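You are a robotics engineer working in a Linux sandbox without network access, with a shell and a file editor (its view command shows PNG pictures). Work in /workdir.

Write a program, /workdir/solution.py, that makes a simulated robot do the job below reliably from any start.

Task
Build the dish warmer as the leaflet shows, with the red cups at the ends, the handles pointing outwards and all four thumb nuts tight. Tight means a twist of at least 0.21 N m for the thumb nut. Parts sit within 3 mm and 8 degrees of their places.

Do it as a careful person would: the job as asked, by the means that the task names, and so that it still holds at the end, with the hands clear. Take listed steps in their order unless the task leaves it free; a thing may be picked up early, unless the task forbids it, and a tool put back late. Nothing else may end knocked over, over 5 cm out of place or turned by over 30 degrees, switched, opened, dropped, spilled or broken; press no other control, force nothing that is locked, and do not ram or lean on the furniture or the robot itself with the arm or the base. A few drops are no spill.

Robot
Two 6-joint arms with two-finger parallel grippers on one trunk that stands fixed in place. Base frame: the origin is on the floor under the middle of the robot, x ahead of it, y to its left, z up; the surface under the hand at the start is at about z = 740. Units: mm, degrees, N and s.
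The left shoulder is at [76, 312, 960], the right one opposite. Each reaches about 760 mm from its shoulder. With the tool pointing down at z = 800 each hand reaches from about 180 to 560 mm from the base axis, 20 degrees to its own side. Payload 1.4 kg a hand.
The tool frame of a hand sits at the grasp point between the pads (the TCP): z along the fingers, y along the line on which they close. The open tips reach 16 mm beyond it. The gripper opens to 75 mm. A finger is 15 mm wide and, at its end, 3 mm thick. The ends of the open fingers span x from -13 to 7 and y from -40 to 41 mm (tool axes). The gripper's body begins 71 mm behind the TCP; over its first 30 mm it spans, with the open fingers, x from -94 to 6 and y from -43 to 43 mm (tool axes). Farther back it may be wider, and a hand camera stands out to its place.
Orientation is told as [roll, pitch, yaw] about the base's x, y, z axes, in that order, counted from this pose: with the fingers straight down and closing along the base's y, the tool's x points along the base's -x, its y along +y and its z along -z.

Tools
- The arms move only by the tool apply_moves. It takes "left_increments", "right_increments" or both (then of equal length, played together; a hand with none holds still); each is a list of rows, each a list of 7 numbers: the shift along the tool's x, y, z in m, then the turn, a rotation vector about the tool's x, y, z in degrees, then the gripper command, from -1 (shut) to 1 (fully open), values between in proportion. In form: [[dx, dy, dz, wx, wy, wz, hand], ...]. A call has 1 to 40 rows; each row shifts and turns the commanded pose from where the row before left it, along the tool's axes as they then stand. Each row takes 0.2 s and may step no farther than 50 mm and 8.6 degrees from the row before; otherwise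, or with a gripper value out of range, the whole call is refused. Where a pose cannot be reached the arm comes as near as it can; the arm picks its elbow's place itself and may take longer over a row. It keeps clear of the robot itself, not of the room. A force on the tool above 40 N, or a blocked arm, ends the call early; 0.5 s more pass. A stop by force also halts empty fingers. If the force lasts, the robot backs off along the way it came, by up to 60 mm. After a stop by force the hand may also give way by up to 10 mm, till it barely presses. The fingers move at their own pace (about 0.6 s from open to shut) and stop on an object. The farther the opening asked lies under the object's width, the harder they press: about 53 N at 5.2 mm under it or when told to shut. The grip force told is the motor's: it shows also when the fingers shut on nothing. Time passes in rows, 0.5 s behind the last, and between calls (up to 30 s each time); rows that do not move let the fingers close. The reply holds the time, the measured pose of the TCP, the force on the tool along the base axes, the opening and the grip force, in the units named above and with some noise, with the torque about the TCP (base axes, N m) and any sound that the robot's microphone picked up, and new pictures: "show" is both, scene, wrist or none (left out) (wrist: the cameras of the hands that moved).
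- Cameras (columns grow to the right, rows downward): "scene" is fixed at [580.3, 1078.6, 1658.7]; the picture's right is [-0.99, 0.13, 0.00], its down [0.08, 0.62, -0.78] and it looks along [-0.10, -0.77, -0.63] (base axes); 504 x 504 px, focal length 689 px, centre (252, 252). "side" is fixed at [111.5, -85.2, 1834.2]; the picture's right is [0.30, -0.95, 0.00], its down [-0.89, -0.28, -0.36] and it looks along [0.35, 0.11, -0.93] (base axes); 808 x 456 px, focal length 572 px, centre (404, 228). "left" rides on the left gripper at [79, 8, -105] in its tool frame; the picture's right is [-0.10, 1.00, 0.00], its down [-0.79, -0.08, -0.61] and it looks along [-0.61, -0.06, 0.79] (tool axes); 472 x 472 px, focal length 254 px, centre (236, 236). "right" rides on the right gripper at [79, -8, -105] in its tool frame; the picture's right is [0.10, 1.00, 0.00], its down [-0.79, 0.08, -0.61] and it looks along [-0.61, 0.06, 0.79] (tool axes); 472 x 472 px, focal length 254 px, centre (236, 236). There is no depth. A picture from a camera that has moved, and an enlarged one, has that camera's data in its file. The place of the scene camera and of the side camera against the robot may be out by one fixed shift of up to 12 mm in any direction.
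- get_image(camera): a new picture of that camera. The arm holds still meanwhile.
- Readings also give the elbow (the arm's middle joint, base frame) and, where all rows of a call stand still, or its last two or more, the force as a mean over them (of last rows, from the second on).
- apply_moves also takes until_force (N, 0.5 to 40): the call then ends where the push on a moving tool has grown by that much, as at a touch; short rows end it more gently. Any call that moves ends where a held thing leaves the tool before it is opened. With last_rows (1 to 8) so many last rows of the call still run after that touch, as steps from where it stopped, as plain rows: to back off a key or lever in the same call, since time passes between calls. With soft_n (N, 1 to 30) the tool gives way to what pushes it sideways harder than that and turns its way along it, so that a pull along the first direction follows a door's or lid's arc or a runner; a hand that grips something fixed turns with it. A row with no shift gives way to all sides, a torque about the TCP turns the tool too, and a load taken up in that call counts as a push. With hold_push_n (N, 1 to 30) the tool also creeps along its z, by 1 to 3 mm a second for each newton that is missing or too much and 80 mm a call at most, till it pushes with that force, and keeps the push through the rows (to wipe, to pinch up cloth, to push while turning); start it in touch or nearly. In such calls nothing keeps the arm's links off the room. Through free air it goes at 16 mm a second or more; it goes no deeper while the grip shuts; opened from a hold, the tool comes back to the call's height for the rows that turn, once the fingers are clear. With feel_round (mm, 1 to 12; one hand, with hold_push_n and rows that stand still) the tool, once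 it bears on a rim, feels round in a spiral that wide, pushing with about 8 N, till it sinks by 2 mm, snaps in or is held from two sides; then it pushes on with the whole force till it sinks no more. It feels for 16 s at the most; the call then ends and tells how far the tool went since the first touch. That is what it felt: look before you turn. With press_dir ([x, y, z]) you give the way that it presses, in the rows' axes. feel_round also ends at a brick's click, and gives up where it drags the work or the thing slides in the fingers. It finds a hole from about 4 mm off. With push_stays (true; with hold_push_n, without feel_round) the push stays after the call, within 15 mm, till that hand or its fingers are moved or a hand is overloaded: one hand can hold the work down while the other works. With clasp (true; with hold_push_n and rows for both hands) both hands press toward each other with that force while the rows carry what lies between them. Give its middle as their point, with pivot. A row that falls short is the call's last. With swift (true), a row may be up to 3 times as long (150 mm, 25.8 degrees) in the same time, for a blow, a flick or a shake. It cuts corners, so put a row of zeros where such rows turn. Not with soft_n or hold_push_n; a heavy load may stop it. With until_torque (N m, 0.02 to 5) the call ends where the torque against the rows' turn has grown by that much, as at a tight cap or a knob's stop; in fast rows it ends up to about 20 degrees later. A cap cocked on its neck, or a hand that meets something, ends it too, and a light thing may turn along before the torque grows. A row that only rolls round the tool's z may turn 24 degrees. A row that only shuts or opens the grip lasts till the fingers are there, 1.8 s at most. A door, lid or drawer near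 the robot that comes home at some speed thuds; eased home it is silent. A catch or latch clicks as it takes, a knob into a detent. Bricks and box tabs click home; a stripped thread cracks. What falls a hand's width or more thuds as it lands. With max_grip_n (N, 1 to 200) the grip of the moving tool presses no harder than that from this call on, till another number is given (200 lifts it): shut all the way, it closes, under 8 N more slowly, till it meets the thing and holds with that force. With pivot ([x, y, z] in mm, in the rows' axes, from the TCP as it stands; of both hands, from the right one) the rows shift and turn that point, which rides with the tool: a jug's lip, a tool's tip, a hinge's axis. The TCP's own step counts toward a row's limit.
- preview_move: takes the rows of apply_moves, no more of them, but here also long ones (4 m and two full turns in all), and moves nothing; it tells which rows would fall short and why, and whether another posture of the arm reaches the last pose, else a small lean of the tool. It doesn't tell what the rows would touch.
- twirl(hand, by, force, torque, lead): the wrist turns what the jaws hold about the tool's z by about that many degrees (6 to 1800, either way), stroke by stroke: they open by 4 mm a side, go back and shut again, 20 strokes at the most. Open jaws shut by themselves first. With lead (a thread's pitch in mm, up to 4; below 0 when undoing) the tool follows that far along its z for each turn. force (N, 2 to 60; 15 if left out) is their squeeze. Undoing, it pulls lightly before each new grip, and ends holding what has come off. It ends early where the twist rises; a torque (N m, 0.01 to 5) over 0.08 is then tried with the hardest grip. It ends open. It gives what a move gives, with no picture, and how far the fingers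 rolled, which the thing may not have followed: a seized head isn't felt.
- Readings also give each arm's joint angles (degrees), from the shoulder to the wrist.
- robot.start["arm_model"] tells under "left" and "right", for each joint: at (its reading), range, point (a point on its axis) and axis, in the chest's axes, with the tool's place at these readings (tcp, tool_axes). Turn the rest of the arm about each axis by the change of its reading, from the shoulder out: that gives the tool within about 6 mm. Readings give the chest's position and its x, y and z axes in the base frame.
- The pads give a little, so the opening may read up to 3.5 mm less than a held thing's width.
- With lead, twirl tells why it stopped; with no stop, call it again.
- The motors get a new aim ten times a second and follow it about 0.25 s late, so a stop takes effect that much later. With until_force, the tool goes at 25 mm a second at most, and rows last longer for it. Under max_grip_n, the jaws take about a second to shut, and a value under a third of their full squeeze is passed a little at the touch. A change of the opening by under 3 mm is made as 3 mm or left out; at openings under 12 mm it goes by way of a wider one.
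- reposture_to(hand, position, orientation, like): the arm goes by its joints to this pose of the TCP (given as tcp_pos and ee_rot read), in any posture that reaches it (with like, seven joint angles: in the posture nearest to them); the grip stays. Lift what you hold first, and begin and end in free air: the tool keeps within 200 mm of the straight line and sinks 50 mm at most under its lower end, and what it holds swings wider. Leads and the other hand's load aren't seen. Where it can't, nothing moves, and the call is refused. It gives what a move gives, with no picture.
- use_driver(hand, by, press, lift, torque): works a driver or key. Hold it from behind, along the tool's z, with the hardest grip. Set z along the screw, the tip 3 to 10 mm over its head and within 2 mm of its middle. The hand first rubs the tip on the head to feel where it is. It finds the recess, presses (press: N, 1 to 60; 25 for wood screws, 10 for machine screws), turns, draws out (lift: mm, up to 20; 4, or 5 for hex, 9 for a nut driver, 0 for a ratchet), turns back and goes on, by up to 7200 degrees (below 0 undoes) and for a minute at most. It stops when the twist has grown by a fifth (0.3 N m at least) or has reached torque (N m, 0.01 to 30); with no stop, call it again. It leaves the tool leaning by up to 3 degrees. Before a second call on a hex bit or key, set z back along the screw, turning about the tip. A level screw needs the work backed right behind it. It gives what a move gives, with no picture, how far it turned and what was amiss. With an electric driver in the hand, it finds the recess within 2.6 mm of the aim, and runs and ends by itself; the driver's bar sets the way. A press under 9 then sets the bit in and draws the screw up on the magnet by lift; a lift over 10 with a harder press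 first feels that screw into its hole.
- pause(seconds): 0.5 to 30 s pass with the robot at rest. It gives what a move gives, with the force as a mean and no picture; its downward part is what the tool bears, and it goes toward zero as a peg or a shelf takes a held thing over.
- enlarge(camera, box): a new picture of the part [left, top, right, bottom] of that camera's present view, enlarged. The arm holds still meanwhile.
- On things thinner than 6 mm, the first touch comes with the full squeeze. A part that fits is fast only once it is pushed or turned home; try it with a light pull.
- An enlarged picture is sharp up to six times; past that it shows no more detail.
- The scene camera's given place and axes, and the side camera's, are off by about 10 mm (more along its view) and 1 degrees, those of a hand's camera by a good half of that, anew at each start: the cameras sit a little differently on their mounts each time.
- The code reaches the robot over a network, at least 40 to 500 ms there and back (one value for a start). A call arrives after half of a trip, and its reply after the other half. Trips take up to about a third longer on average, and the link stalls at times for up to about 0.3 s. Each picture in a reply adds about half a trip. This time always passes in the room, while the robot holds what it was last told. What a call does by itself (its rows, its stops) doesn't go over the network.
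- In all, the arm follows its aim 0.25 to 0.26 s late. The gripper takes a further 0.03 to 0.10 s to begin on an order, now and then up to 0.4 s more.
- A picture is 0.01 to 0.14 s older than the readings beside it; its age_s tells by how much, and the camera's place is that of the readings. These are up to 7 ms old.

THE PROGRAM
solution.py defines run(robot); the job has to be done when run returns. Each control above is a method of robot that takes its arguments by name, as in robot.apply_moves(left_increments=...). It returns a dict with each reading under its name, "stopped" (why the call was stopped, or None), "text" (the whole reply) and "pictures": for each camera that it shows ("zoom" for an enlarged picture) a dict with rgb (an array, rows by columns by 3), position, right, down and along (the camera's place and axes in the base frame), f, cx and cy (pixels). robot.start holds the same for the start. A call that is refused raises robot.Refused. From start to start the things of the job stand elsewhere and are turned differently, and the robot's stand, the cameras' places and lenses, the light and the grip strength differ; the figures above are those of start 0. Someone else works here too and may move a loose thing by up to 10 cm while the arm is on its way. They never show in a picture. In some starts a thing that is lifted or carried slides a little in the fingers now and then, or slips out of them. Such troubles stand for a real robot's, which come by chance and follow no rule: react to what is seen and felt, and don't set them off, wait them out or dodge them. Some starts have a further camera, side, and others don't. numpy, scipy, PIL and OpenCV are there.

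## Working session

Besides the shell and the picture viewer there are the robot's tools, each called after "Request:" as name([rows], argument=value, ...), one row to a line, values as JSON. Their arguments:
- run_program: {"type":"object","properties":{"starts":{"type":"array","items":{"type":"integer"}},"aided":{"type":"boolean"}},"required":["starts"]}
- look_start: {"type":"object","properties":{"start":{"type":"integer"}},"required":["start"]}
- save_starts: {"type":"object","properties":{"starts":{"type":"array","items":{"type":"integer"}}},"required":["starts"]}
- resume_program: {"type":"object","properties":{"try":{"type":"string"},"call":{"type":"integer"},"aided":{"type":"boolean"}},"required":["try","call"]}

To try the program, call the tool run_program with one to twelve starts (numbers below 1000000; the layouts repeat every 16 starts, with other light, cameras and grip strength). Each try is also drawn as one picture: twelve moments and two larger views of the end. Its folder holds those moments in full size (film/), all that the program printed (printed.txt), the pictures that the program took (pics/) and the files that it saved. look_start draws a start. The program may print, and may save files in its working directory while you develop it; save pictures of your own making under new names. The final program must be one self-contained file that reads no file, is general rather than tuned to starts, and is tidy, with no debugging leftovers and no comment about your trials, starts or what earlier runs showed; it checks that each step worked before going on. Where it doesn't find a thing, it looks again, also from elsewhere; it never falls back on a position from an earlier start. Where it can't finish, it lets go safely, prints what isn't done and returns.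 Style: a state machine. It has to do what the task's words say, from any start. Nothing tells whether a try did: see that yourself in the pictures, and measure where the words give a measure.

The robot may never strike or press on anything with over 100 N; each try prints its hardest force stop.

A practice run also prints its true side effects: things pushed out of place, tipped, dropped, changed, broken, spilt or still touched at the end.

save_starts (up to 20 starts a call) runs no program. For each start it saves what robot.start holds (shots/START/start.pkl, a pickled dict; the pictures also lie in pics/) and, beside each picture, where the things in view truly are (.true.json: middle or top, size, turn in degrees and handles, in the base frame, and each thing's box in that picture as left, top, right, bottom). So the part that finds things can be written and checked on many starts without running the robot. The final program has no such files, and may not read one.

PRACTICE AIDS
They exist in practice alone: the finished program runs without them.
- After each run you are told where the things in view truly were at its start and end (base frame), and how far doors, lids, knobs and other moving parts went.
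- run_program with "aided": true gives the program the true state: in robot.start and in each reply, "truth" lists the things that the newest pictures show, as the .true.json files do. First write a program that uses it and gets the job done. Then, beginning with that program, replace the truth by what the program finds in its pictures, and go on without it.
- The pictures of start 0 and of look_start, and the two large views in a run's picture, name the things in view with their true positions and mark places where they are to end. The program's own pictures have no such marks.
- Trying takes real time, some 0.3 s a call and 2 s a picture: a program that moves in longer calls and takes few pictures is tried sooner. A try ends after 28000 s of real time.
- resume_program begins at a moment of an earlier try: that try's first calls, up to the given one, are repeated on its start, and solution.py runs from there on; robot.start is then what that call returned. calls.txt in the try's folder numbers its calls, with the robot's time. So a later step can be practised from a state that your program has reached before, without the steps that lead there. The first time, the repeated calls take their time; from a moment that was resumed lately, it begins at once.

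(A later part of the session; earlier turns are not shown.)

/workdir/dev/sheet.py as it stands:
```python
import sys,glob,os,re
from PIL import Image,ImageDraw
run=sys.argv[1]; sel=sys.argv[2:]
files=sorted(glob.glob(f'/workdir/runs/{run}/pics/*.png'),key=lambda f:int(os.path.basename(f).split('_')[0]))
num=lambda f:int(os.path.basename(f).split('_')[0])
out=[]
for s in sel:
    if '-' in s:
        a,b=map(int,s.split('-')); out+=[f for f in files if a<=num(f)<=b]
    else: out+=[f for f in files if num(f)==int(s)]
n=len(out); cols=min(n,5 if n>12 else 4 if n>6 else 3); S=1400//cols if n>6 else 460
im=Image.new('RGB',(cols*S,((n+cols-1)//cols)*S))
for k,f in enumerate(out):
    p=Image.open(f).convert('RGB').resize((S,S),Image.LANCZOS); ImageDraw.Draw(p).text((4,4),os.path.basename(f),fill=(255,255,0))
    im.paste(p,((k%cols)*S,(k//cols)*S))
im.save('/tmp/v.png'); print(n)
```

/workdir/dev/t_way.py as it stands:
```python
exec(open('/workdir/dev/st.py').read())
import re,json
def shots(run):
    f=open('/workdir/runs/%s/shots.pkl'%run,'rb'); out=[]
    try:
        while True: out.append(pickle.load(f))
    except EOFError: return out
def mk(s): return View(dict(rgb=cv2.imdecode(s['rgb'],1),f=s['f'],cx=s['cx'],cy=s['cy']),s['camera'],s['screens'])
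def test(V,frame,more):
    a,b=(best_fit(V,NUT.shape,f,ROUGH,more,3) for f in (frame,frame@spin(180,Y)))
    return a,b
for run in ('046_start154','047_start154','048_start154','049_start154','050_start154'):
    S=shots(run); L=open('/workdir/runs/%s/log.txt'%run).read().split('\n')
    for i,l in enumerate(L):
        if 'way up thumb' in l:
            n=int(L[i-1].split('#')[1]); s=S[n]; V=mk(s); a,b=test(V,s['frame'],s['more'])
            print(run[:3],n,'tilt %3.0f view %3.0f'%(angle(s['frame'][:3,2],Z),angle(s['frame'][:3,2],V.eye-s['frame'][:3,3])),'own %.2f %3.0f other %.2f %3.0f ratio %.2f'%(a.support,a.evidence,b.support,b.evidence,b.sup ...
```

```bash
cd /workdir && cat dev/src/70_job*
```

```text
# ---------------------------------------------------------------- the job

class State(Enum):
    CALIBRATE = auto()    # learn the errors of the arms and their cameras, and find the base
    SURVEY = auto()       # look over the whole table for the parts
    SEARCH = auto()       # look for a thing that is not where it was
    CHOOSE = auto()       # decide on the next step
    SHIFT = auto()        # bring the base to where both hands can work on it
    PICK = auto()         # take a part with one hand
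    LIFT_GRID = auto()    # take the grid with both hands
    SET_DOWN = auto()     # put a part aside, or where it is better to take
    FIT = auto()          # put the held part into its seat
    CHECK = auto()        # see whether it sits there
    TIGHTEN = auto()      # screw a nut down till it is tight
    RECOVER = auto()      # get the hands free after a setback
    GIVE_UP = auto()      # let go of everything after too many setbacks
    DONE = auto()


# Poses of the left hand as x, y, height, yaw and forward tilt; the right hand mirrors them.
PARK = (260, 430, 250, 10, 0)
LOOKOUTS = [(340, 170, 290, -40, 12), (300, 120, 280, -75, 0), (380, 280, 280, 0, 15)]
SURVEYS = [(400, 240, 270, 8, 24), (390, 440, 250, -12, 16), (300, 330, 270, 0, -3),
           (440, 150, 230, 35, 20), (440, 500, 220, -40, 20), (290, 130, 260, -25, 0),
           (270, 450, 250, 15, -10), (480, 330, 200, 0, 20)]
TILES = ((0, 0, 256, 256), (216, 0, 472, 256))

LEVELS = (0.0, PLATE, 35.0, 80.0)    # heights at which a thing may have come to rest
PATIENCE = 8                         # setbacks that are borne for one part
ELBOW_ROOM = 20.0                    # what the base wants round it where it is worked on
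SURE = 0.63                          # the merit from which a find is believed

PECKS = [(9, 0), (12, 2.5), (14, 3), (16, 3.5), (12, 4.5), (18, 3), (20, 4), (14, 5), (20, 4)]

DROOP = shifted(spin(8.5, Y), 1.6 * Z)    # how a handle hangs on its rods till a nut presses it down

STROKES = 24     # more than a nut needs
TIGHT = 0.48     # N m as the wrist reads it, with its own friction

# By how much a thing's pose may change between two looks.
MOVED = spread(25, 5, 8, 25)
NUDGED = spread(3, 0.5, 0.2, 1.5)
PUSHED = spread(14, 1, 0.3, 5)
CREEP = spread(0.4, 0.4, 0.15, 0.15)
SLIP = spread(0.15, 0.15, 0.5, 0.5)
SLID = spread(4, 4, 8, 8)


def over(arm, x, y, height, yaw, tilt):
    return pose([x, y * arm.side, TABLE + height], rot(yaw * arm.side * Z) @ rot(-tilt * Y) @ DOWN)


def levelled(thing):
    """The pose of a thing with a slight lean, which only the errors of sight give it, taken out."""
    axis = thing.frame[:3, 2]
    for wanted in (Z, -Z, unit(axis * [1, 1, 0])):
        if angle(axis, wanted) < (6 if thing.kind.round else 2.5):
            return pose(thing.frame[:3, 3], rot(swing(axis, wanted)) @ thing.frame[:3, :3])
    return thing.frame


def base_fits(view, guesses):
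    """Fits of the base from rough guesses and from the first of them end for end, the best first."""
    turned = [guess @ pose(middle) @ spin(180) for guess in guesses[:2] for middle in (ORIGIN, 24 * Y)]
    fits = [best_fit(view, BASE.shape, guess, spread(10, 12, 3, 3)) for guess in guesses + turned]
    return sorted(fits, key=lambda fitted: -fitted.merit)


class Job:
    """What is known about the things, and a method for each state that gives the next state."""

    def __init__(self, robot):
        self.rig = Rig(robot)
        self.arms = list(self.rig.arms.values())
        self.base, self.loose = None, []
        self.todo, self.filled = seats(), []
        self.plan = None
        self.bases = {}                    # the base as each hand's camera sees it from where it is
        self.fitter = None                 # the arm that has let go of the last part
        self.lost = None                   # a thing to look for, where it was last known to be
        self.origin = None                 # where the thing in both hands was taken from
        self.setbacks = self.relays = 0    # how often the next part has failed, and been set down
        self.onward = State.CALIBRATE      # where to go on after a setback
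        self.troubles = Setback, robot.Refused, ArithmeticError, LookupError, ValueError, cv2.error

    # ---- what stands where

    def seated(self, base=None):
        return [Thing(seat.kind, (base or self.base).frame @ seat.frame) for seat in self.filled]

    def dressed(self):
        """The base and the parts that sit snugly on it, as one kind of thing."""
        riders, nuts = [], [seat.frame[0, 3] for seat in self.filled if seat.kind is NUT]
        for seat in self.filled:
            droops = seat.kind is HANDLE and not any(x * seat.frame[0, 3] > 0 for x in nuts)
            if seat.kind is not LIGHT:
                riders.append(Thing(seat.kind, seat.frame @ DROOP if droops else seat.frame))
        return replace(BASE, shape=BASE.shape.carrying(riders))

    def solids(self, without=None):
        things = [thing for thing in [self.base, *self.loose] if thing and thing is not without]
        riders = self.seated() if without is not self.base else []
        return np.concatenate([solids_of(things + riders), WALLS])

    def screens(self, without=None):
        return solids_of(thing for thing in [self.base, *self.seated(), *self.loose]
                         if thing is not without and thing.kind not in BOARDS)

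    def over_base(self, thing, margin=15):
        return (abs(place(inv(self.base.frame), thing.frame[:3, 3])[:2]) - (165, 65) < margin).all()

    def settle(self, thing):
        """Sets a thing that was seen a little over or under its support down on it."""
        thing.frame = levelled(thing)
        boards = solids_of(other for other in self.loose if other.kind in BOARDS and other is not thing)
        flat = min(angle(thing.frame[:3, 2], Z) % 90, -angle(thing.frame[:3, 2], Z) % 90) < 0.1
        middle = np.r_[thing.skin.mean(0)[:2], TABLE + 4][None]
        floor = TABLE + (8 if flat and clearance(middle, 0, boards, 1, -np.inf)[0] < 0 else 0)
        height = thing.skin[:, 2].min() - floor
        if height < 5:
            thing.frame = shifted(thing.frame, -height * Z)

    # ---- going places

    def go(self, arm, joints):
        self.rig.follow({arm: free_path(arm, joints, self.solids())})

    def park(self, arm):
        joints = arm.joints_for(over(arm, *PARK))
        if abs(joints - arm.joints).max() > 8:
            self.go(arm, joints)

    def travel(self, arm, tool):
        for other in self.arms:
            if other is not arm:
                self.park(other)
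        self.go(arm, arm.joints_for(tool))

    # ---- calibration

    def calibrate(self):
        """Lets each hand's camera see its own fingers, and the base from many sides."""
        calibration = Calibration(self.arms)
        for arm in self.arms:
            self.rig.anchor(arm)
            self.go(arm, arm.joints_for(over(arm, *PARK)))
            for opening in (49, 30):
                self.rig.jaws({arm: opening})
                view = self.rig.look(arm, box=(116, 170, 356, 410))
                view.camera, view.screens = arm.given_mount, NOTHING
                fitted = best_fit(view, finger_outline(arm.opening), pose(), spread(7, 7, 0.6, 0.6),
                                  searches=4)
                log('fingers', fitted.support, fitted.frame[:3, 3])  #dev
                if fitted.support > 0.6:
                    calibration.add_fingers(arm, fitted)
            arm.jaws = 0
        calibration.solve()
        for arm in self.arms[::-1 if self.setbacks % 2 else 1]:
            self.find_base(arm, calibration)
            postures = viewpoints(arm, self.base.frame[:3, 3], (260, 400), (45, 85), 170)
            for joints in varied(postures, 7, [arm.joints]):
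                self.go(arm, joints)
                self.sight_base(arm, self.rig.look(arm, self.base.skin, 10), calibration)
            if len(calibration.sightings[arm]) < 5:
                raise Setback("the base could not be made out")
        log('base', self.base.frame[:3, 3], heading(self.base.frame), 'rms', float(np.sqrt(np.mean(calibration.residuals(np.concatenate([arm.errors for arm in self.arms] + calibration.places)) ** 2))), *[arm.errors for arm in self.arms])  #dev
        self.onward = State.SURVEY
        return State.SURVEY

    def find_base(self, arm, calibration):
        """Looks for the base from one place after another, and makes sure in an enlarged picture."""
        spot = self.base.frame[:3, 3] if self.base else np.array([450, 0, TABLE])
        postures = varied(viewpoints(arm, spot, (330, 450), (45, 85), 220), 3, [arm.joints])
        for tool in [over(arm, *lookout) for lookout in LOOKOUTS] + [arm.tool_at(p) for p in postures]:
            self.travel(arm, tool)
            view = self.rig.look(arm)
            fits = base_fits(view, scan(view, BASE)[:4])
            log('find base', [(round(float(f.support), 2), round(float(f.seen), 2)) for f in fits], fits and shot(view, BASE, fits[0].frame))  #dev
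            if not fits or fits[0].support < 0.42:
                continue
            view = self.rig.look(arm, place(fits[0].frame, BASE.shape.skin), 10)
            fitted = base_fits(view, [fitted.frame for fitted in fits[:3]])[0]
            log('  enlarged', fitted.support, fitted.seen, shot(view, BASE, fitted.frame))  #dev
            if fitted.support > 0.62 and fitted.seen > 0.5:
                if not calibration.places:
                    calibration.add_place(fitted.frame)
                calibration.add_sighting(arm, view, fitted)
                self.base = Thing(BASE, calibration.solve(), SLACK)
                return
        raise Setback("the base was not found")

    def sight_base(self, arm, view, calibration):
        for size in (1, 2, 3):
            doubt = about(view.eye, self.base.frame, spread(5, 5, 1.2, 1.2) * size ** 2)
            fitted = best_fit(view, BASE.shape, self.base.frame, doubt, searches=3)
            log('  sight', size, 'sup %.2f seen %.2f' % (fitted.support, fitted.seen), gap(self.base.frame, fitted.frame))  #dev
            if fitted.support > 0.62:
                calibration.add_sighting(arm, view, fitted)
                self.base.frame = calibration.solve()
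                return

    # ---- finding the parts

    def missing(self, kind):
        """How many things of a kind are neither seated nor surely known to lie somewhere."""
        return kind.count - sum(seat.kind is kind for seat in self.filled) - sum(
            thing.kind is kind and thing.merit > SURE for thing in self.loose)

    def survey(self):
        """Looks at the table from ever more places till all the parts are found."""
        views = []
        for round_, lookouts in enumerate((SURVEYS[:3], SURVEYS[3:6], SURVEYS[6:])):
            for arm in self.arms[::1 if round_ % 2 else -1]:
                arm.jaws = 0
                for lookout in lookouts:
                    self.travel(arm, over(arm, *lookout))
                    views += [self.rig.look(arm, box=box) for box in TILES]
                    shot(views[-2], tag='survey'); shot(views[-1], tag='survey')  #dev
            kinds = [kind for kind in PARTS + BOARDS if self.missing(kind)]
            self.loose = [thing for thing in self.loose if thing.kind not in kinds or thing.merit > SURE]
            self.loose += identify(views, kinds, [self.base, *self.seated(), *self.loose])
            log('  round', [kind.name for kind in PARTS + BOARDS if self.missing(kind)])  #dev
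            if not any(self.missing(kind) for kind in PARTS):
                break
        for kind in TWO_FACED:
            self.loose += upside_down(views, kind, [self.base, *self.seated(), *self.loose])
        for thing in sorted(self.loose, key=lambda thing: thing.kind not in BOARDS):
            self.settle(thing)
            log('  found', thing.kind.name, thing.merit, thing.frame[:3, 3].round(), 'tilt %.0f head %.0f' % (angle(thing.frame[:3, 2], Z), heading(thing.frame)))  #dev
        self.onward = State.CHOOSE
        return State.CHOOSE

    def search(self):
        """Looks for a lost thing round the place where it was last known to be."""
        lost = self.lost
        self.lose(lost)
        self.lost = None
        if lost is self.base:
            riders = [thing for thing in self.loose if self.over_base(thing, 0)]
            found = self.look_for(replace(lost, kind=self.dressed()), LEVELS[:1],
                                  [thing for thing in self.loose if thing not in riders])
            if found:
                self.base = replace(found, kind=BASE)
                for thing in riders:
                    thing.move(found.frame @ inv(lost.frame))
        else:
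            found = self.look_for(lost, LEVELS if self.over_base(lost, 100) else LEVELS[:1],
                                  [self.base, *self.seated(), *self.loose])
            self.loose += [found] if found else []
        return State.CHOOSE if found else State.SURVEY

    def look_for(self, lost, levels, known):
        """The lost thing as up to four views from different sides show it, or None."""
        spot, size, views = np.r_[lost.frame[:2, 3], TABLE + 15], np.ptp(lost.kind.shape.skin) / 2, []
        arm = self.arms[0 if spot[1] > 0 else 1]
        arm.jaws = 0
        postures = viewpoints(arm, spot, (240 + size / 2, 400), (42, 85), 150)
        for joints in varied(postures, 4, [arm.joints]):
            self.travel(arm, arm.tool_at(joints))
            views.append(self.rig.look(arm, spot[None], 120 + size))
            shot(views[-1], tag='search')  #dev
            found = self.likely(views, lost, known) or identify(views, [lost.kind], known, levels)
            log('  searched', lost.kind.name, [(round(t.merit, 2), t.frame[:3, 3].round(), round(angle(t.frame[:3, 2], Z))) for t in found])  #dev
            if (found and len(views) >= (4 if found[0].toppled else 2)
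                    and found[0].merit > SURE - 0.03 * (len(views) - 2)):
                self.settle(found[0])
                return found[0]
        return None

    def likely(self, views, lost, known):
        """The lost thing, as a list of one, if the views show it where it was or over the next seat."""
        seat, guesses = self.todo[0], [Thing(lost.kind, lost.frame, ROUGH)]
        if lost.kind is seat.kind:
            frames = shifted(self.base.frame @ seat.frame, np.outer([seat.thread, *seat.ledges], Z))
            guesses += [Thing(seat.kind, frame, spread(2, 4, 3, 1)) for frame in frames]
        for guess in guesses:
            guess.weigh(views, solids_of(thing for thing in known if thing.kind not in BOARDS))
        log('  likely', [(round(t.merit, 2), t.frame[:3, 3].round()) for t in guesses])  #dev
        twins = [thing for thing in known if thing.kind is lost.kind]
        return compatible([guess for guess in guesses if guess.merit > SURE
                           and not any(guess.overlaps(twin) for twin in twins)], known)[:1]
< truncated lines 284-499 >
...   return self.haul(grid, [
                (shifted(spin(90), [x, y, TABLE + 6]), abs(x - 520) / 400 + abs(y) / 300)
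                for x in range(470, 581, 10) for y in range(-200, 201, 10)])
        self.take(grid, {arm: grid.frame @ grasp for arm, grasp in grasps.items()}, GRID.sites[0].width)
        motions = route @ inv(grid.frame)
        self.rig.glide({arm: motions @ arm.tool for arm in self.arms}, 20, free=False)
        return State.FIT

    # ---- fitting a part into its seat

    def see_base(self, arm, view, drift=CREEP):
        base = self.bases[arm]
        others = [thing for thing in self.seated(base) if thing.kind is LIGHT]
        others += [thing for thing in [*self.loose, arm.load] if thing and thing.kind not in BOARDS]
        if not (base.track(view, solids_of(others), drift, NUDGED, least=0.52)
                or base.track(self.rig.look(arm), solids_of(others), drift, PUSHED)):
            self.lost = self.base
            raise Setback("the base is not where it was")

    def aim(self, arm, spot=ORIGIN):
        """The tool's pose that holds the part this far from its seat, in the base's axes."""
        seat = self.todo[0]
        goal = self.bases[arm].frame @ shifted(seat.frame, spot)
        return seat.kind.nearest(goal, arm.load.frame) @ inv(arm.load.frame) @ arm.tool

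    def offset(self, arm):
        """From its seat to the underside of the part where the hand holds it, in the base's axes."""
        middle = arm.tool if arm.load.kind is GRID else arm.load.frame
        point = np.r_[middle[:2, 3], arm.load.skin[:, 2].min()]
        return (point - place(self.aim(arm) @ inv(arm.tool), point)) @ self.bases[arm].frame[:3, :3]

    def lowest(self, arm):
        """How close over its seat the hand can take the part without touching anything itself."""
        base, heights = self.bases[arm], np.arange(self.todo[0].entry + 4, -1, -1)
        room = hand_clearance(shifted(self.aim(arm), np.outer(heights, Z)), arm.opening,
                              solids_of([base] + self.seated(base)), 1)
        return heights[np.minimum.accumulate(room) > -0.5].min(initial=heights[0] + 1)

    def measure(self, arm, margin=None):
        """Finds both the held part and the base in one picture."""
        spots = np.array([arm.tool[:3, 3], np.r_[arm.tool[:2, 3], TABLE]])
        view = self.rig.look(arm, spots, margin or (38 if arm.load.kind.round else 75))
        self.see_load(arm, view)
        self.see_base(arm, view)
        log('    offset', self.offset(arm), 'tilt', float(angle(arm.load.frame[:3, 2], self.bases[arm].frame[:3, 2])))  #dev

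    def lower(self, spots, trims, pace, free=False):
        """Takes the part through these places, which are given from its seat."""
        self.rig.glide({arm: [self.aim(arm, spot + trim) for spot in spots]
                        for arm, trim in trims.items()}, pace, free)

    def peck(self, trims, ledge, depth, stir):
        """Sets the part onto a ledge, presses on, and stirs it round and across by so many mm."""
        stirs = place(spin(np.r_[every(45), every(160, 1440)]), (stir, 0, ledge - depth)) if stir else []
        pressed = (ledge - depth) * Z
        self.lower([(ledge + 4) * Z, (ledge + 1) * Z, pressed, *stirs, pressed], trims, 3)
        for arm in trims:
            self.measure(arm)

    def trim(self, arm, trim, ledge):
        """A better trim for a part that is stuck: the touch tells its true height, and so its distance."""
        offset = self.offset(arm)
        sight = unit(arm.tool[:3, :3] @ (12 * Z - arm.mount[:3, 3])) @ self.bases[arm].frame[:3, :3]
        error = np.clip(offset[2], ledge - 2, ledge) - offset[2]
        if np.linalg.norm(offset[:2]) < 8:
            offset += 0.7 * sight * np.clip(error / min(sight[2], -0.4), -6, 6)
        log('    stuck', ledge, offset, 'trim', trim)  #dev
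        return np.clip(trim - 0.7 * offset * [1, 1, 0], -5, 5)

    def get_past(self, ledge, past, pecks, trims):
        """Pecks at a ledge again and again, ever more firmly; says if the part has got down past it."""
        for depth, stir in pecks:
            self.peck(trims, ledge, depth, stir)
            offsets = {arm: self.offset(arm) for arm in trims}
            stuck = [arm for arm, (x, y, z) in offsets.items() if z > past or np.hypot(x, y) > 5]
            if not stuck:
                return True
            beside = [arm for arm in stuck if offsets[arm][2] < ledge - 4]
            if beside:    # the part has slid down outside what it is to go onto
                raised = {arm: [shifted(arm.tool, (ledge + 10 - offsets[arm][2]) * Z)] for arm in trims}
                self.rig.glide(raised, free=False)
            for arm in stuck:
                trims[arm] = trims[arm] / 2 if arm in beside else self.trim(arm, trims[arm], ledge)
        return False

    def fit_part(self):
        """Lines the part up over its seat by sight, gets it past the ledges and lets it go."""
        seat, arms = self.todo[0], self.holders()
        if len(arms) == 1:
            self.travel(arms[0], shifted(self.plan.put, (seat.entry - seat.drop + 25) * Z))
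        for arm in arms:
            self.bases[arm] = Thing(self.dressed(), self.base.frame, spread(3, 2, 0.6, 0.8))
            self.measure(arm, 200)
        lowest = max(seat.drop, *(self.lowest(arm) for arm in arms))
        log('    lowest', lowest)  #dev
        if lowest > max(seat.entry / 2, min(seat.entry + 2, 10), seat.drop):
            raise Setback(f"the {seat.kind.name} lies badly in the hand")
        trims = dict.fromkeys(arms, ORIGIN)
        for height in (7, 5, 5):
            self.lower([(seat.entry + height) * Z], trims, 8, free=True)
            for arm in arms:
                self.measure(arm)
            if max(np.linalg.norm(self.offset(arm)[:2]) for arm in arms) < 2.5:
                break
        if not self.get_past(seat.entry, max(seat.entry - 4, (seat.entry + lowest) / 2), PECKS, trims):
            raise Setback(f"the {seat.kind.name} does not go into its seat")
        past = all(self.get_past(ledge, max(ledge - 7, lowest + 2), PECKS[1:], trims)
                   for ledge in seat.ledges[1:] if ledge > lowest + 4)
        if past and min(self.offset(arm)[2] for arm in arms) > lowest + 2:
            self.lower([lowest * Z], trims, 9)
            log('    down', *[self.offset(arm) for arm in arms])  #dev
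        self.fitter = arms[0]
        self.let_go(max(seat.entry, 20) + 20)
        return State.CHECK

    def check(self):
        """Looks whether the part that was let go sits in its seat."""
        seat, arm = self.todo[0], self.fitter
        base = self.bases[arm]
        part = Thing(seat.kind, shifted(base.frame @ seat.frame, seat.thread * Z), spread(2, 3, 4, 1))
        view = self.rig.look(arm, part.skin, 35)
        self.loose.append(part)
        self.see_base(arm, view, CREEP * 4)
        self.base.frame = levelled(base)
        self.settle(self.base)
        part.frame = shifted(base.frame @ seat.frame, seat.thread * Z)
        found = part.track(view, solids_of([base] + self.seated(base)), CREEP, SLID)
        upset = found and seat.kind is LIGHT and not shows_wick(view, part)
        part.move(self.base.frame @ inv(base.frame))
        log('  checked', seat.kind.name, found, gap(seat.kind.nearest(self.base.frame @ seat.frame, part.frame), part.frame))  #dev
        if not (found and seat.holds(part, self.base)):
            self.lose(part)
            raise Setback(f"the {seat.kind.name} does not sit right")
        if upset:
            part.frame = part.frame @ spin(180, Y)
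            raise Setback("the tea light is upside down")
        return State.CHOOSE

    # ---- tightening a nut

    def stroke(self, arm, nut, most, pace, **options):
        """Turns the hand on about a nut, pressing lightly."""
        arc = arc_over(arm, nut, press=3)
        arc = arc[arc[:, 5] > arm.joints[5] + 1][:most]
        if len(arc):
            self.rig.follow({arm: arc[::-pace][::-1]}, free=False, swift=pace > 7, **options)

    def wind_back(self, arm, nut):
        """Brings the open fingers round the nut, with the wrist wound back."""
        arc = arc_over(arm, nut.frame[:3, 3])
        self.rig.jaws({arm: 46}, relax=True)
        self.rig.follow({arm: arc[:np.searchsorted(arc[:, 5], arm.joints[5]) + 1:20][::-1]}, swift=True)
        self.see_nut(arm, nut)
        tool = arm.tool_at(arc_over(arm, nut.frame[:3, 3])[0])
        if not (close(arm.tool, tool, 3, 5) or self.rig.home_in({arm: tool})):
            raise Setback("the fingers do not get round the thumb nut")

    def see_nut(self, arm, nut):
        view = self.rig.look(arm, nut.skin, 25)
        if not nut.track(view, NOTHING, spread(0.7, 1.5, 0.5, 0.1), spread(4, 3, 2, 0.1)):
            self.lose(nut)
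            raise Setback("the thumb nut is not on its rod")

    def grip_nut(self, arm, squeeze):
        self.rig.jaws({arm: 0}, squeeze=squeeze)
        if abs(arm.opening - NUT.sites[0].width) > 3.5:
            raise Setback("the fingers have missed the thumb nut")

    def spin_on(self, arm, nut):
        """One quick stroke, with a grip that slips before it strains anything; says if the nut resists."""
        self.grip_nut(arm, 40)
        try:
            self.stroke(arm, nut.frame[:3, 3], 360, 12, until_torque=0.32)
        except Stopped:
            self.rig.jaws({arm: 46}, relax=True)
            self.rig.anchor(arm)
            return True
        return arm.twist > TIGHT / 2

    def wrench(self, arm, nut):
        """Twists a nut by steps too short to overstrain it; says whether it has got tight."""
        self.grip_nut(arm, 200)
        for step in [3] * 5 + [4] * 6:
            before = arm.joints[5]  #dev
            self.stroke(arm, nut.frame[:3, 3], step, step)
            log('    wrench moved %.1f' % (arm.joints[5] - before), 'twist', arm.twist, 'w', arm.opening, self.rig.last[arm.hand + '_grip_force'])  #dev
            if arm.twist > TIGHT:
                return True
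        return False

    def tighten(self):
        """Spins a nut on stroke by stroke till it is seen to be down, then twists it tight."""
        seat = self.todo[0]
        nut = next(thing for thing in self.loose if thing.kind is NUT and seat.holds(thing, self.base))
        arm, level = self.arms[0 if nut.frame[1, 3] > 0 else 1], place(self.base.frame, seat.frame[:3, 3])[2]
        arm.jaws = 46
        self.travel(arm, shifted(arm.tool_at(arc_over(arm, nut.frame[:3, 3])[0]), 30 * Z))
        nut.doubt = ROUGH
        self.see_nut(arm, nut)
        self.rig.glide({arm: [arm.tool_at(arc_over(arm, nut.frame[:3, 3])[0])]}, 8)
        resists, heights = False, [np.inf] * 2
        for _ in range(STROKES):
            self.wind_back(arm, nut)
            heights.append(nut.frame[2, 3] - level)
            log('    nut height', heights[-1], 'in tool', place(inv(arm.tool), nut.frame[:3, 3]))  #dev
            down = heights[-1] < 2.5 and (resists or heights[-3] - heights[-1] < 0.5)
            if down and self.wrench(arm, nut):
                self.rig.jaws({arm: 46}, relax=True)
                self.rig.glide({arm: [shifted(arm.tool, 40 * Z)]})
                return self.next_seat(nut)
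            resists = self.spin_on(arm, nut)
            log('    stroked', arm.joints[5], arm.twist, arm.opening, resists)  #dev
        raise Setback("the thumb nut does not get tight")

    # ---- when something goes wrong

    def put_back(self):
        """Puts the grid down where it came from, or the base where it is."""
        thing = self.holders()[0].load
        goal = self.origin
        if thing.kind is BASE:
            goal = shifted(spin(heading(thing.frame)), np.r_[thing.frame[:2, 3], TABLE])
        route = between(thing.frame, goal, 6)
        route[:, 2, 3] = TABLE + ROD_TOP + 25 if self.over_base(thing) else thing.frame[2, 3]
        route[-1, 2, 3] = min(route[-1, 2, 3], TABLE + 60)
        self.carry(np.concatenate([route if thing.kind is GRID else route[:0], shifted(goal[None], -3 * Z)]))
        self.let_go(60)
        self.lost = self.base if thing.kind is BASE else Thing(GRID, goal)

    def free(self, arm):
        """Takes a hand up and away from whatever it touches."""
        if arm.load:
            self.lift(arm, free=False)
        elif arm.tool[2, 3] < TABLE + 150:
            self.rig.jaws({arm: max(arm.jaws, min(arm.opening + LOOSE, 75))}, relax=True)
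            way = [shifted(arm.tool, 25 * Z), shifted(backed_off(arm, arm.tool), 15 * Z)]
            self.rig.glide({arm: way}, free=False)
        self.rig.anchor(arm)

    def recover(self):
        """Notes what has failed or been lost, and takes the hands clear."""
        for arm in self.arms:
            if self.plan and self.plan.arm is arm:
                arm.mishaps += [self.plan.pick, self.plan.put]
            if arm.load and arm.opening < 4:
                self.lost = self.base if arm.load.kind is BASE else arm.load
                arm.load, arm.burden = None, 0.0
        self.plan = None
        if any(arm.load.kind.weight for arm in self.holders()):
            self.put_back()
        for arm in self.arms:
            self.free(arm)
        return self.onward

    def give_up(self):
        """Sets down what the hands hold and takes them out of the way, as far as that works."""
        with suppress(*self.troubles):
            self.recover()
        for arm in self.arms:
            with suppress(*self.troubles):
                if arm.load:
                    self.plan = plan_down(arm, self.solids())
                    self.set_down()
            with suppress(*self.troubles):
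                if arm.load:
                    self.let_go(45)
                self.park(arm)
        return State.DONE


def run(robot):
    job, state = Job(robot), State.CALIBRATE  #final
    job, state = resumed(robot)  #dev
    steps = {
        State.CALIBRATE: job.calibrate, State.SURVEY: job.survey, State.SEARCH: job.search,
        State.CHOOSE: job.choose, State.SHIFT: job.shift, State.PICK: job.pick,
        State.LIFT_GRID: job.lift_grid, State.SET_DOWN: job.set_down, State.FIT: job.fit_part,
        State.CHECK: job.check, State.TIGHTEN: job.tighten, State.RECOVER: job.recover,
        State.GIVE_UP: job.give_up,
    }
    while state is not State.DONE:
        checkpoint(job, state)  #dev
        try:
            state = steps[state]()
        except job.troubles as setback:
            log('SETBACK', setback)  #dev
            print("Setback:", setback)  #final
            job.setbacks += 1
            state = State.RECOVER if job.setbacks <= PATIENCE else State.GIVE_UP
        except Exception:  #dev
            import traceback; log('CRASH', traceback.format_exc()); return  #dev
    if job.todo:
        print("Not done:", ", ".join(seat.kind.name for seat in job.todo))
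    else:
        print("The dish warmer is built, and its four nuts are tight.")
```

```bash
cd /workdir && sed -n 284,500p dev/src/70_job*; ls runs/053_start1; cat dev/dg.sh
```

```text
    # ---- what to do next

    def choose(self):
        """Sees first to what is lost or still held, then to the base, then to the next seat."""
        if not self.todo:
            for arm in self.arms:
                self.park(arm)
            return State.DONE
        if len(self.filled) >= DEV.get('stop', 99): return State.DONE  #dev
        if self.lost:
            return State.SEARCH
        for arm in self.holders():
            self.plan = plan_down(arm, self.solids())
            return State.SET_DOWN
        x, y = self.base.frame[:2, 3]
        if not (310 < x < 390 and abs(y) < 60 and abs(abs(heading(self.base.frame)) - 90) < 15):
            return State.SHIFT
        seat = self.todo[0]
        things = [thing for thing in self.loose if thing.kind is seat.kind]
        if not things:
            self.lost = Thing(seat.kind, self.base.frame @ seat.frame)
            raise Setback(f"no {seat.kind.name} is in sight")
        for thing in things:
            if seat.holds(thing, self.base):
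                return State.TIGHTEN if seat.thread else self.next_seat(thing)
        if seat.kind is GRID:
            return State.LIFT_GRID
        things = [thing for thing in things if self.over_base(thing)] or things
        base, detour = replace(self.base, kind=self.dressed()), 0.15 * (1 + self.relays)
        return self.start(plan_part(self.arms, things, seat, base, self.solids, detour))

    def start(self, plan):
        log('  plan', plan.thing.kind.name, plan.arm.hand, plan.risk, 'direct' if plan.rest is None else 'relay', plan.thing.frame[:3, 3].round(), 'lean %.0f/%.0f' % (angle(plan.pick[:3, 2], -Z), angle(plan.put[:3, 2], -Z)), 'put', plan.put[:3, 3].round())  #dev
        if plan.risk > 2 + 3 * self.setbacks:
            for arm in self.arms:
                arm.ducks = not arm.ducks
            self.lose(plan.thing)
            raise Setback(f"the {plan.thing.kind.name} cannot be reached")
        self.plan = plan
        return State.PICK

    def next_seat(self, part):
        self.loose.remove(part)
        self.filled.append(self.todo.pop(0))
        self.setbacks = self.relays = 0
        for arm in self.arms:
            arm.mishaps, arm.ducks = [], False
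        return State.CHOOSE

    def lose(self, thing):
        self.lost = thing
        if thing in self.loose:
            self.loose.remove(thing)

    # ---- taking things

    def inspect(self, arm, thing, tool):
        """The thing as the hand's camera sees it, from where it waits to go down to the tool pose."""
        seen = replace(thing, doubt=ROUGH * (0.3 if thing.kind.weight else 1))
        view = self.rig.look(arm, thing.skin if thing.kind.round else tool[None, :3, 3],
                             30 if thing.kind.round else 130)
        found = seen.track(view, self.screens(thing), CREEP, MOVED, least=0.52 if thing.toppled else 0.6)
        if thing.kind in TWO_FACED and seen.turn_over(view, self.screens(thing)):
            thing.frame, thing.merit = seen.frame, seen.merit
            self.settle(thing)
            raise Setback(f"the {thing.kind.name} lies the other way up")
        seen.frame = levelled(seen)
        if not (found and close(tool, seen.frame @ inv(thing.frame) @ tool, 14, 8)):
            if found and thing.kind.round:
                thing.frame = seen.frame
            self.lose(thing)
            raise Setback(f"the {thing.kind.name} is not where it was")
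        return seen

    def take(self, thing, tools, width):
        """Brings the open hands down round a thing and shuts them on it."""
        grasps = {arm: inv(thing.frame) @ tool for arm, tool in tools.items()}
        for second, (arm, tool) in enumerate(tools.items()):
            self.rig.anchor(arm)
            arm.jaws = min(width + SPARE, 75)
            if second:
                self.go(arm, arm.joints_for(backed_off(arm, tool)))
            else:
                self.travel(arm, backed_off(arm, tool))
        seen = {arm: self.inspect(arm, thing, tool) for arm, tool in tools.items()}
        tools = {arm: seen[arm].frame @ grasps[arm] for arm in tools}
        self.rig.glide({arm: shifted(tool, np.outer([22, 10], Z)) for arm, tool in tools.items()})
        self.lost = thing
        if not self.rig.home_in(tools):
            raise Setback(f"the fingers do not get down round the {thing.kind.name}")
        self.rig.jaws(dict.fromkeys(tools, 0))
        log('    gripped', [arm.opening for arm in tools], width)  #dev
        if any(not -5 < arm.opening - width < 3 for arm in tools):
            raise Setback(f"the fingers have missed the {thing.kind.name}")
        for arm in tools:
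            arm.load = replace(seen[arm], doubt=spread(2, 1.5, *[3 if len(tools) == 1 else 1] * 2))
            arm.burden = thing.kind.weight / len(tools)
        self.lost, self.origin = None, thing.frame
        if thing in self.loose:
            self.loose.remove(thing)

    def holders(self):
        return [arm for arm in self.arms if arm.load]

    def carry(self, route, pace=14.0, free=False):
        """Takes the held thing through these poses."""
        self.rig.glide({arm: route @ inv(arm.load.frame) @ arm.tool for arm in self.holders()}, pace, free)

    def let_go(self, rise):
        """Opens the hands that hold something and takes them up and away."""
        arms = self.holders()
        for arm in arms:
            arm.load, arm.burden = None, 0.0
        self.rig.jaws({arm: min(arm.opening + LOOSE + 2, 75) for arm in arms}, relax=True)
        self.rig.glide({arm: [shifted(arm.tool, 10 * Z), shifted(arm.tool, rise * Z)] for arm in arms})

    def lift(self, arm, free=True):
        """Draws what the hand holds straight up, off any peg or rod that it may be on."""
        rise = 22.0
        rods = place(self.base.frame, RODS + np.clip(arm.load.frame[2, 3] - TABLE, 0, ROD_TOP) * Z)
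        if clearance(rods, 0, arm.load.solids, 1, -np.inf).min() < 0:
            rise = max(rise, TABLE + ROD_TOP + 10 - arm.load.skin[:, 2].min())
        way = [shifted(arm.tool, rise * Z), shifted(backed_off(arm, arm.tool), (rise - 22) * Z)]
        self.rig.glide({arm: way}, free=free)

    def see_load(self, arm, view=None):
        view = view or self.rig.look(arm, arm.load.skin, 12)
        if not arm.load.track(view, self.screens(), SLIP, SLID):
            raise Setback(f"the {arm.load.kind.name} cannot be made out in the hand")
        log('    in hand', *(lambda g: (g[:3, 3], g[:3, 2]))(inv(arm.tool) @ arm.load.frame))  #dev

    def pick(self):
        plan = self.plan
        self.take(plan.thing, {plan.arm: plan.pick}, plan.width)
        self.lift(plan.arm)
        self.see_load(plan.arm)
        return State.FIT if plan.rest is None else State.SET_DOWN

    def set_down(self):
        arm, thing = self.plan.arm, self.plan.arm.load
        self.travel(arm, shifted(self.plan.put, 25 * Z))
        seen = thing.track(self.rig.look(arm, thing.skin, 15), self.screens(), SLIP, SLID)
        self.carry(shifted(thing.kind.nearest(self.plan.rest, thing.frame), np.outer([8, -3], Z)), 5)
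        self.let_go(45)
        thing.frame = thing.kind.righted(thing.frame)
        self.settle(thing)
        self.loose.append(thing)
        if not seen:
            self.lose(thing)
        return self.relayed(thing)

    def relayed(self, thing):
        self.relays += 1
        if self.relays > PATIENCE:
            raise Setback(f"the {thing.kind.name} gets no nearer to its place")
        return State.CHOOSE

    # ---- moving the base and the grid with both hands

    def haul(self, thing, goals):
        """Moves the base or the grid towards the best of the goals, and looks where it has got to."""
        plans = [plan_shift(self.arms, thing, goals, self.solids(thing))]
        if thing.kind is GRID and plans[0][0] > TOO_RISKY:
            plans += [plan_shift([arm], thing, goals, self.solids(thing)) for arm in self.arms]
        risk, grasps, route = min(plans, key=lambda plan: plan[0] + TOO_RISKY * (plan is not plans[0]))
        if not np.isfinite(risk):
            self.lose(thing)
            raise Setback(f"the {thing.kind.name} cannot be moved")
        log('  haul', thing.kind.name, len(grasps), risk, route[-1][:3, 3], heading(route[-1]), 'height', route[0][2, 3] - thing.frame[2, 3])  #dev
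        if DEV.get('dry'): thing.frame = route[-1]; return self.relayed(thing)  #dev
        tools = {arm: thing.frame @ grasp for arm, grasp in grasps.items()}
        self.take(thing, tools, thing.kind.sites[0].width)
        motions = route @ inv(thing.frame)
        starts = {arm: arm.tool for arm in grasps}
        for part in (motions[:1], motions[:1], motions[1:-1], shifted(motions[-1:], -3 * Z)):
            self.rig.glide({arm: part @ start for arm, start in starts.items()}, 8, free=False)
        thing.frame = route[-1]
        if thing is not self.base:
            self.loose.append(thing)
        self.let_go(60)
        for arm in grasps:
            self.rig.anchor(arm)
        seen = replace(thing, doubt=ROUGH)
        if seen.track(self.rig.look(next(iter(grasps))), self.screens(thing), CREEP, MOVED, least=0.65):
            thing.frame = seen.frame
            self.settle(thing)
        else:
            self.lose(thing)
        return self.relayed(thing)

    def shift(self):
        """Brings the base to where both hands can work on it, once that place is clear."""
        goals = [(shifted(spin(turn), [x, y, TABLE]), abs(x - 350) / 400 + abs(y) / 300)
                 for turn in (-90, 90) for x in range(330, 371, 10) for y in range(-40, 41, 10)]
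        parts = [thing for thing in self.loose if thing.kind in PARTS and not thing.kind.weight]
        rooms = np.array([[clearance(part.skin, 0, BASE.shape.solids_at(frame), 30, -np.inf).min()
                           for part in parts] for frame, _ in goals])
        best = (np.maximum(ELBOW_ROOM - rooms, 0).sum(1) / 20 + [cost for _, cost in goals]).argmin()
        if rooms[best].min(initial=np.inf) < ELBOW_ROOM - 5:
            part = parts[rooms[best].argmin()]
            taken = hull(corners((260, -210, TABLE), (430, 210, TABLE + PLATE)))
            return self.start(plan_aside(self.arms, part, self.solids(part), taken[None]))
        return self.haul(self.base, goals)

    def lift_grid(self):
        """Carries the grid over the rods, or first draws it nearer if it is hard to reach."""
        seat, grid = self.todo[0], next(thing for thing in self.loose if thing.kind is GRID)
        goal = GRID.nearest(self.base.frame @ seat.frame, grid.frame)
        hover = shifted(goal, (seat.entry + 25) * Z)
        route = between(shifted(grid.frame, 30 * Z), hover, 6)
        route[1:, 2, 3] = np.minimum(route[0, 2, 3] + 45 * np.arange(1, 6), hover[2, 3])
        risk, grasps = plan_hold(self.arms, grid, np.concatenate([route, goal[None]]), self.solids(grid))
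        log('  grid risk', risk)  #dev
        if risk > TOO_RISKY + 0.2 * (1 + self.relays):
            return self.haul(grid, [
                (shifted(spin(90), [x, y, TABLE + 6]), abs(x - 520) / 400 + abs(y) / 300)
calls.txt
film
film.png
log.txt
moves.pkl
pics
printed.txt
shots.pkl
solution.py
state0374.pkl
state0382.pkl
state0402.pkl
state0414.pkl
state0418.pkl
text.txt
#!/bin/bash
grep -nE "SETBACK|CRASH|UPSET|  plan |way up|gripped|searched|found|checked|== SURVEY|!!" /workdir/runs/$1/log.txt | sed 's/np.float64//g; s/array//g' | cut -c1-${2:-170}
```

```bash
cd /workdir && sed -n 40,100p runs/053_start1/log.txt | sed 's/np.float64//g; s/array//g' | cut -c1-200; python3 dev/sheet.py 053_start1 397 405 416 418
```

```text
    left 1 touch miss [ 1.22  0.38  2.58 -0.05 -0.21  0.41] lead [ 0.36  1.43 -0.91 -0.32  0.75 -0.51] F [-5.2, 6.8, 3.0] w 36.20
    down [0.88 0.53 3.58]
    left 4 free miss [ 0.67 -0.93 -0.07 -0.13 -0.15 -0.  ] lead [-0.03 -1.72 -1.01  0.89 -0.02  0.03] F [-0.6, 0.4, -2.8] w 46.20
== CHECK call 396 t 846.70 cpu 3.26
    track base sup 0.65 seen 0.30 ev 271 [ 1.84  0.93  1.93 -0.22 -0.43  0.46] #12
    track tea light sup 0.94 seen 0.74 ev 61 [ 0.16 -0.16 -0.2  -0.23  0.74  0.  ] #13
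  checked tea light True [ 0.18 -0.15 -0.17 -0.21  0.69  0.  ]
SETBACK the tea light is upside down
== RECOVER call 397 t 846.70 cpu 3.61
    left 7 touch miss [ 0.28  0.52 -0.22 -0.06 -0.08 -0.1 ] lead [ 0.08 -1.4  -1.37  0.94 -0.01 -0.18] F [-0.2, 0.7, -3.0] w 54.00
== CHOOSE call 402 t 855.20 cpu 3.62
  plan tea light left 0.85 relay [365.  50. 774.] lean 52/38 put [371. 221. 768.]
== PICK call 402 t 855.20 cpu 16.43
    left 24 free miss [ 1.33  1.89 -5.07 -0.17  0.38  0.13] lead [ 0.72  0.82 -1.79  0.59  1.28 -1.37] F [-2.6, 7.3, 0.5] w 51.00
    track tea light sup 0.81 seen 0.70 ev 56 [-2.    3.71 -3.55  1.51 -0.98  0.  ] #14
    left 5 free miss [-2.55 -1.38 -0.88  0.17  0.53 -0.06] lead [-0.56  0.84  1.19 -1.75  1.21  1.23] F [-0.8, -0.1, 3.1] w 51.00
    left 2 touch miss [-1.18 -1.4   1.55  0.05 -0.05 -0.2 ] lead [-0.53  1.31  0.85 -1.21  0.8   0.95] F [-1.1, -0.9, 2.8] w 51.00
    left 1 touch miss [-1.61 -1.44 -0.09 -0.26 -0.14 -0.2 ] lead [-0.56  1.28  0.42 -0.5   0.01  1.01] F [-1.3, -0.6, 1.8] w 51.00
    gripped [44.3] 38
SETBACK the fingers have missed the tea light
== RECOVER call 409 t 883.60 cpu 16.55
    left 7 touch miss [ 1.65  0.84  1.98 -0.22 -0.06  0.33] lead [ 0.55 -1.33 -0.91  0.49  0.93 -0.77] F [1.2, 1.0, -2.0] w 52.40
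== CHOOSE call 414 t 891.40 cpu 16.57
== SEARCH call 414 t 891.40 cpu 16.57
    left 18 free miss [-0.71  0.98 -3.11  0.43  0.13 -0.16] lead [-0.2   0.97 -1.28  1.02 -1.35 -0.78] F [-5.8, -1.8, 0.0] w 0.00
  likely [((0.54), ([363.,  50., 772.])), ((0.59), ([364.,  50., 773.])), ((0.59), ([364.,  51., 775.]))]
  searched tea light []
    left 16 free miss [ 1.16  2.11 -0.51  0.34  0.25  0.48] lead [ 0.56 -1.05  0.94 -1.17  0.62  0.85] F [6.0, -0.3, 0.4] w 0.00
  likely [((0.63), ([365.,  50., 774.])), ((0.68), ([365.,  50., 774.])), ((0.67), ([364.,  50., 775.]))]
  searched tea light [((0.68), ([365.,  50., 774.]), 3)]
== CHOOSE call 418 t 902.30 cpu 17.23
== CHOOSE call 418 t 902.30 cpu 17.23Traceback (most recent call last):
  File "/workdir/dev/sheet.py", line 12, in <module>
    im=Image.new('RGB',(cols*S,((n+cols-1)//cols)*S))
                                ~~~~~~~~~~^^~~~~
ZeroDivisionError: integer division or modulo by zero
```

```bash
cd /workdir && grep -n "def shows_wick" -A22 dev/src/*; grep -n "def turn_over" -A22 dev/src/*; grep -n "TWO_FACED" dev/src/*; cat dev/t_wick.py; cat dev/sheet.py; ls runs/053_start1/pics | head -30
```

```text
dev/src/35_find.py:123:def shows_wick(view, light):
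dev/src/35_find.py-124-    """Whether there is a small dark mark in the middle of a tea light's top."""
dev/src/35_find.py-125-    spots = place(light.frame, np.concatenate([disc(radius, 9, 60) for radius in np.arange(0, 4.1, 0.3)]))
dev/src/35_find.py-126-    size = int(2.5 * view.f / np.linalg.norm(spots[0] - view.eye)) * 2 + 1
dev/src/35_find.py-127-    marks = cv2.morphologyEx(view.tone.mean(2), cv2.MORPH_BLACKHAT, np.ones((size, size)))
dev/src/35_find.py-128-    return sample(marks, view.project(spots)[None]).max() > 7
dev/src/35_find.py-129-
dev/src/35_find.py-130-
dev/src/35_find.py-131-def solids_of(things):
dev/src/35_find.py-132-    return np.concatenate([NOTHING] + [thing.solids for thing in things])
dev/src/35_find.py-133-
dev/src/35_find.py-134-
dev/src/35_find.py-135-def scan(view, kind, level=0.0):
dev/src/35_find.py-136-    """Resting poses at which the colours and edges of a view suggest a thing, the best first."""
dev/src/35_find.py-137-    shape, found = kind.shape, []
dev/src/35_find.py-138-    size = np.ptp(shape.skin, axis=0).max()
dev/src/35_find.py-139-    stride = 2 if size < 100 else 3 if size < 200 else 4
dev/src/35_find.py-140-    mask = cv2.erode(view.coloured(kind.colour), np.ones((2, 2)))
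dev/src/35_find.py-141-    rows, columns = np.nonzero(cv2.dilate(mask, np.ones((stride ** 2 + 1,) * 2))[::stride, ::stride])
dev/src/35_find.py-142-    pixels = np.c_[columns, rows] * stride
dev/src/35_find.py-143-    for rest in shifted(np.array(list(kind.resting())), level * Z):
dev/src/35_find.py-144-        tops = lit_patches(shape, rest)[0]
dev/src/35_find.py-145-        mark = tops.mean(0) if kind in BOARDS else min(tops, key=lambda p: np.hypot(p[0], p[1]))
dev/src/35_find.py:103:    def turn_over(self, view, screens):
dev/src/35_find.py-104-        """Takes the thing to lie the other way up if a close view shows that clearly; says if so."""
dev/src/35_find.py-105-        own, other = (best_fit(view, self.kind.shape, frame, ROUGH, screens, 3)
dev/src/35_find.py-106-                      for frame in (self.frame, self.frame @ spin(180, Y)))
dev/src/35_find.py-107-        log('    way up', self.kind.name, 'own %.2f %.0f other %.2f %.0f' % (own.support, own.evidence, other.support, other.evidence))  #dev
dev/src/35_find.py-108-        if other.support < 0.52 or other.support * other.evidence < 1.3 * own.support * own.evidence:
dev/src/35_find.py-109-            return False
dev/src/35_find.py-110-        self.frame, self.merit = other.frame, other.support
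dev/src/35_find.py-111-        return True
dev/src/35_find.py-112-
dev/src/35_find.py-113-    def overlaps(self, other):
dev/src/35_find.py-114-        """Whether the two would have to go through one another."""
dev/src/35_find.py-115-        if np.linalg.norm(gap(self.frame, other.frame)[:3]) > 250:
dev/src/35_find.py-116-            return False
dev/src/35_find.py-117-        if (self.kind in BOARDS) != (other.kind in BOARDS):
dev/src/35_find.py-118-            return False
dev/src/35_find.py-119-        return any((clearance(place(a.frame, a.kind.shape.core), 0, b.solids, 0, -np.inf) < -2.5).any()
dev/src/35_find.py-120-                   for a, b in ((self, other), (other, self)))
dev/src/35_find.py-121-
dev/src/35_find.py-122-
dev/src/35_find.py-123-def shows_wick(view, light):
dev/src/35_find.py-124-    """Whether there is a small dark mark in the middle of a tea light's top."""
dev/src/35_find.py-125-    spots = place(light.frame, np.concatenate([disc(radius, 9, 60) for radius in np.arange(0, 4.1, 0.3)]))
dev/src/33_kinds.py:87:TWO_FACED = [RED_CUP, BLUE_CUP, NUT]    # from afar, these look much the same either way up
dev/src/70_job.py:227:        for kind in TWO_FACED:
dev/src/70_job.py:347:        if thing.kind in TWO_FACED and seen.turn_over(view, self.screens(thing)):
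exec(open('/workdir/dev/t_way.py').read().split('def test')[0])
def wick(view, frame):
    spot = place(frame, 10 * Z)
    size = int(2.5 * view.f / np.linalg.norm(spot - view.eye)) * 2 + 1
    grey = view.tone.mean(2)
    dark = cv2.morphologyEx(grey, cv2.MORPH_BLACKHAT, np.ones((size, size)))
    pts = place(frame, np.array([(x, y, 9.) for x in np.arange(-4, 4.1, .25) for y in np.arange(-4, 4.1, .25)]))
    return sample(dark, view.project(pts)[None]).max()
rows=[]
for d in sorted(glob.glob('/workdir/runs/0[345]*/log.txt')):
    run=d.split('/')[3]; L=open(d).read().split('\n')
    if not any('checked tea light True' in l for l in L) or run<'038': continue
    S=shots(run)
    for i,l in enumerate(L):
        if 'checked tea light True' in l and 'track tea light' in L[i-1]:
            n=int(L[i-1].split('#')[1]); s=S[n]; V=mk(s); fr=s['frame']
            hid=hidden(place(fr,np.array([[0,0,9.],[0,0,12]])),V.eye,np.concatenate([V.screens,s['more']])).any()
            c=V.project(place(fr,9*Z)[None])[0].astype(int); h=int(26*V.f/np.linalg.norm(V.eye-fr[:3,3]))
            im=cv2.resize(cv2.copyMakeBorder(V.rgb,200,200,200,200,0)[c[1]-h+200:c[1]+h+200,c[0]-h+200:c[0]+h+200],(250,250),interpolation=cv2.INTER_CUBIC)
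            rows.append((float(wick(V,fr)),run,n,hid,angle(fr[:3,2],V.eye-fr[:3,3]),V.f/np.linalg.norm(V.eye-fr[:3,3]),im))
rows.sort(key=lambda r:r[0]); print(len(rows), np.percentile([r[0] for r in rows],[0,1,5,25,50,75,100]))
ims=[]
for r in rows[:18]:
    print('%.1f %s #%d hid %s view %.0f px/mm %.1f'%r[:6]); im=r[6].copy(); cv2.putText(im,'%.1f %s'%r[:2],(5,20),0,.6,(255,0,255),2); ims.append(im)
cv2.imwrite('/tmp/v.png',np.vstack([np.hstack(ims[k:k+6]) for k in range(0,18,6)])[...,::-1])
import sys,glob,os,re
from PIL import Image,ImageDraw
run=sys.argv[1]; sel=sys.argv[2:]
files=sorted(glob.glob(f'/workdir/runs/{run}/pics/*.png'),key=lambda f:int(os.path.basename(f).split('_')[0]))
num=lambda f:int(os.path.basename(f).split('_')[0])
out=[]
for s in sel:
    if '-' in s:
        a,b=map(int,s.split('-')); out+=[f for f in files if a<=num(f)<=b]
    else: out+=[f for f in files if num(f)==int(s)]
n=len(out); cols=min(n,5 if n>12 else 4 if n>6 else 3); S=1400//cols if n>6 else 460
im=Image.new('RGB',(cols*S,((n+cols-1)//cols)*S))
for k,f in enumerate(out):
    p=Image.open(f).convert('RGB').resize((S,S),Image.LANCZOS); ImageDraw.Draw(p).text((4,4),os.path.basename(f),fill=(255,255,0))
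    im.paste(p,((k%cols)*S,(k//cols)*S))
im.save('/tmp/v.png'); print(n)
422_zoom.json
422_zoom.png
425_zoom.json
425_zoom.png
430_zoom.json
430_zoom.png
433_zoom.json
433_zoom.png
435_zoom.json
435_zoom.png
437_zoom.json
437_zoom.png
439_zoom.json
439_zoom.png
441_zoom.json
441_zoom.png
446_zoom.json
446_zoom.png
455_zoom.json
455_zoom.png
466_zoom.json
466_zoom.png
468_zoom.json
468_zoom.png
```

```bash
cd /workdir && python3 dev/sheet.py 053_start1 422-468; cat dev/t_way.py; grep -n "LIGHT" dev/src/*
```

```text
12
exec(open('/workdir/dev/st.py').read())
import re,json
def shots(run):
    f=open('/workdir/runs/%s/shots.pkl'%run,'rb'); out=[]
    try:
        while True: out.append(pickle.load(f))
    except EOFError: return out
def mk(s): return View(dict(rgb=cv2.imdecode(s['rgb'],1),f=s['f'],cx=s['cx'],cy=s['cy']),s['camera'],s['screens'])
def test(V,frame,more):
    a,b=(best_fit(V,NUT.shape,f,ROUGH,more,3) for f in (frame,frame@spin(180,Y)))
    return a,b
for run in ('046_start154','047_start154','048_start154','049_start154','050_start154'):
    S=shots(run); L=open('/workdir/runs/%s/log.txt'%run).read().split('\n')
    for i,l in enumerate(L):
        if 'way up thumb' in l:
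            n=int(L[i-1].split('#')[1]); s=S[n]; V=mk(s); a,b=test(V,s['frame'],s['more'])
            print(run[:3],n,'tilt %3.0f view %3.0f'%(angle(s['frame'][:3,2],Z),angle(s['frame'][:3,2],V.eye-s['frame'][:3,3])),'own %.2f %3.0f other %.2f %3.0f ratio %.2f'%(a.support,a.evidence,b.support,b.evidence,b.support*b.evidence/a.support/a.evidence),flush=True)
dev/src/33_kinds.py:71:LIGHT = Kind("tea light", round_shape(19, 16), "white", 4,
dev/src/33_kinds.py:86:PARTS = [RED_CUP, BLUE_CUP, LIGHT, SNUFFER, PILLAR, GRID, HANDLE, NUT]
dev/src/33_kinds.py:119:        + [Seat(LIGHT, pose(ring + (PLATE + 20) * Z), 8, 1) for ring in RINGS]
dev/src/70_job.py:98:            if seat.kind is not LIGHT:
dev/src/70_job.py:511:        others = [thing for thing in self.seated(base) if thing.kind is LIGHT]
dev/src/70_job.py:626:        upset = found and seat.kind is LIGHT and not shows_wick(view, part)
```

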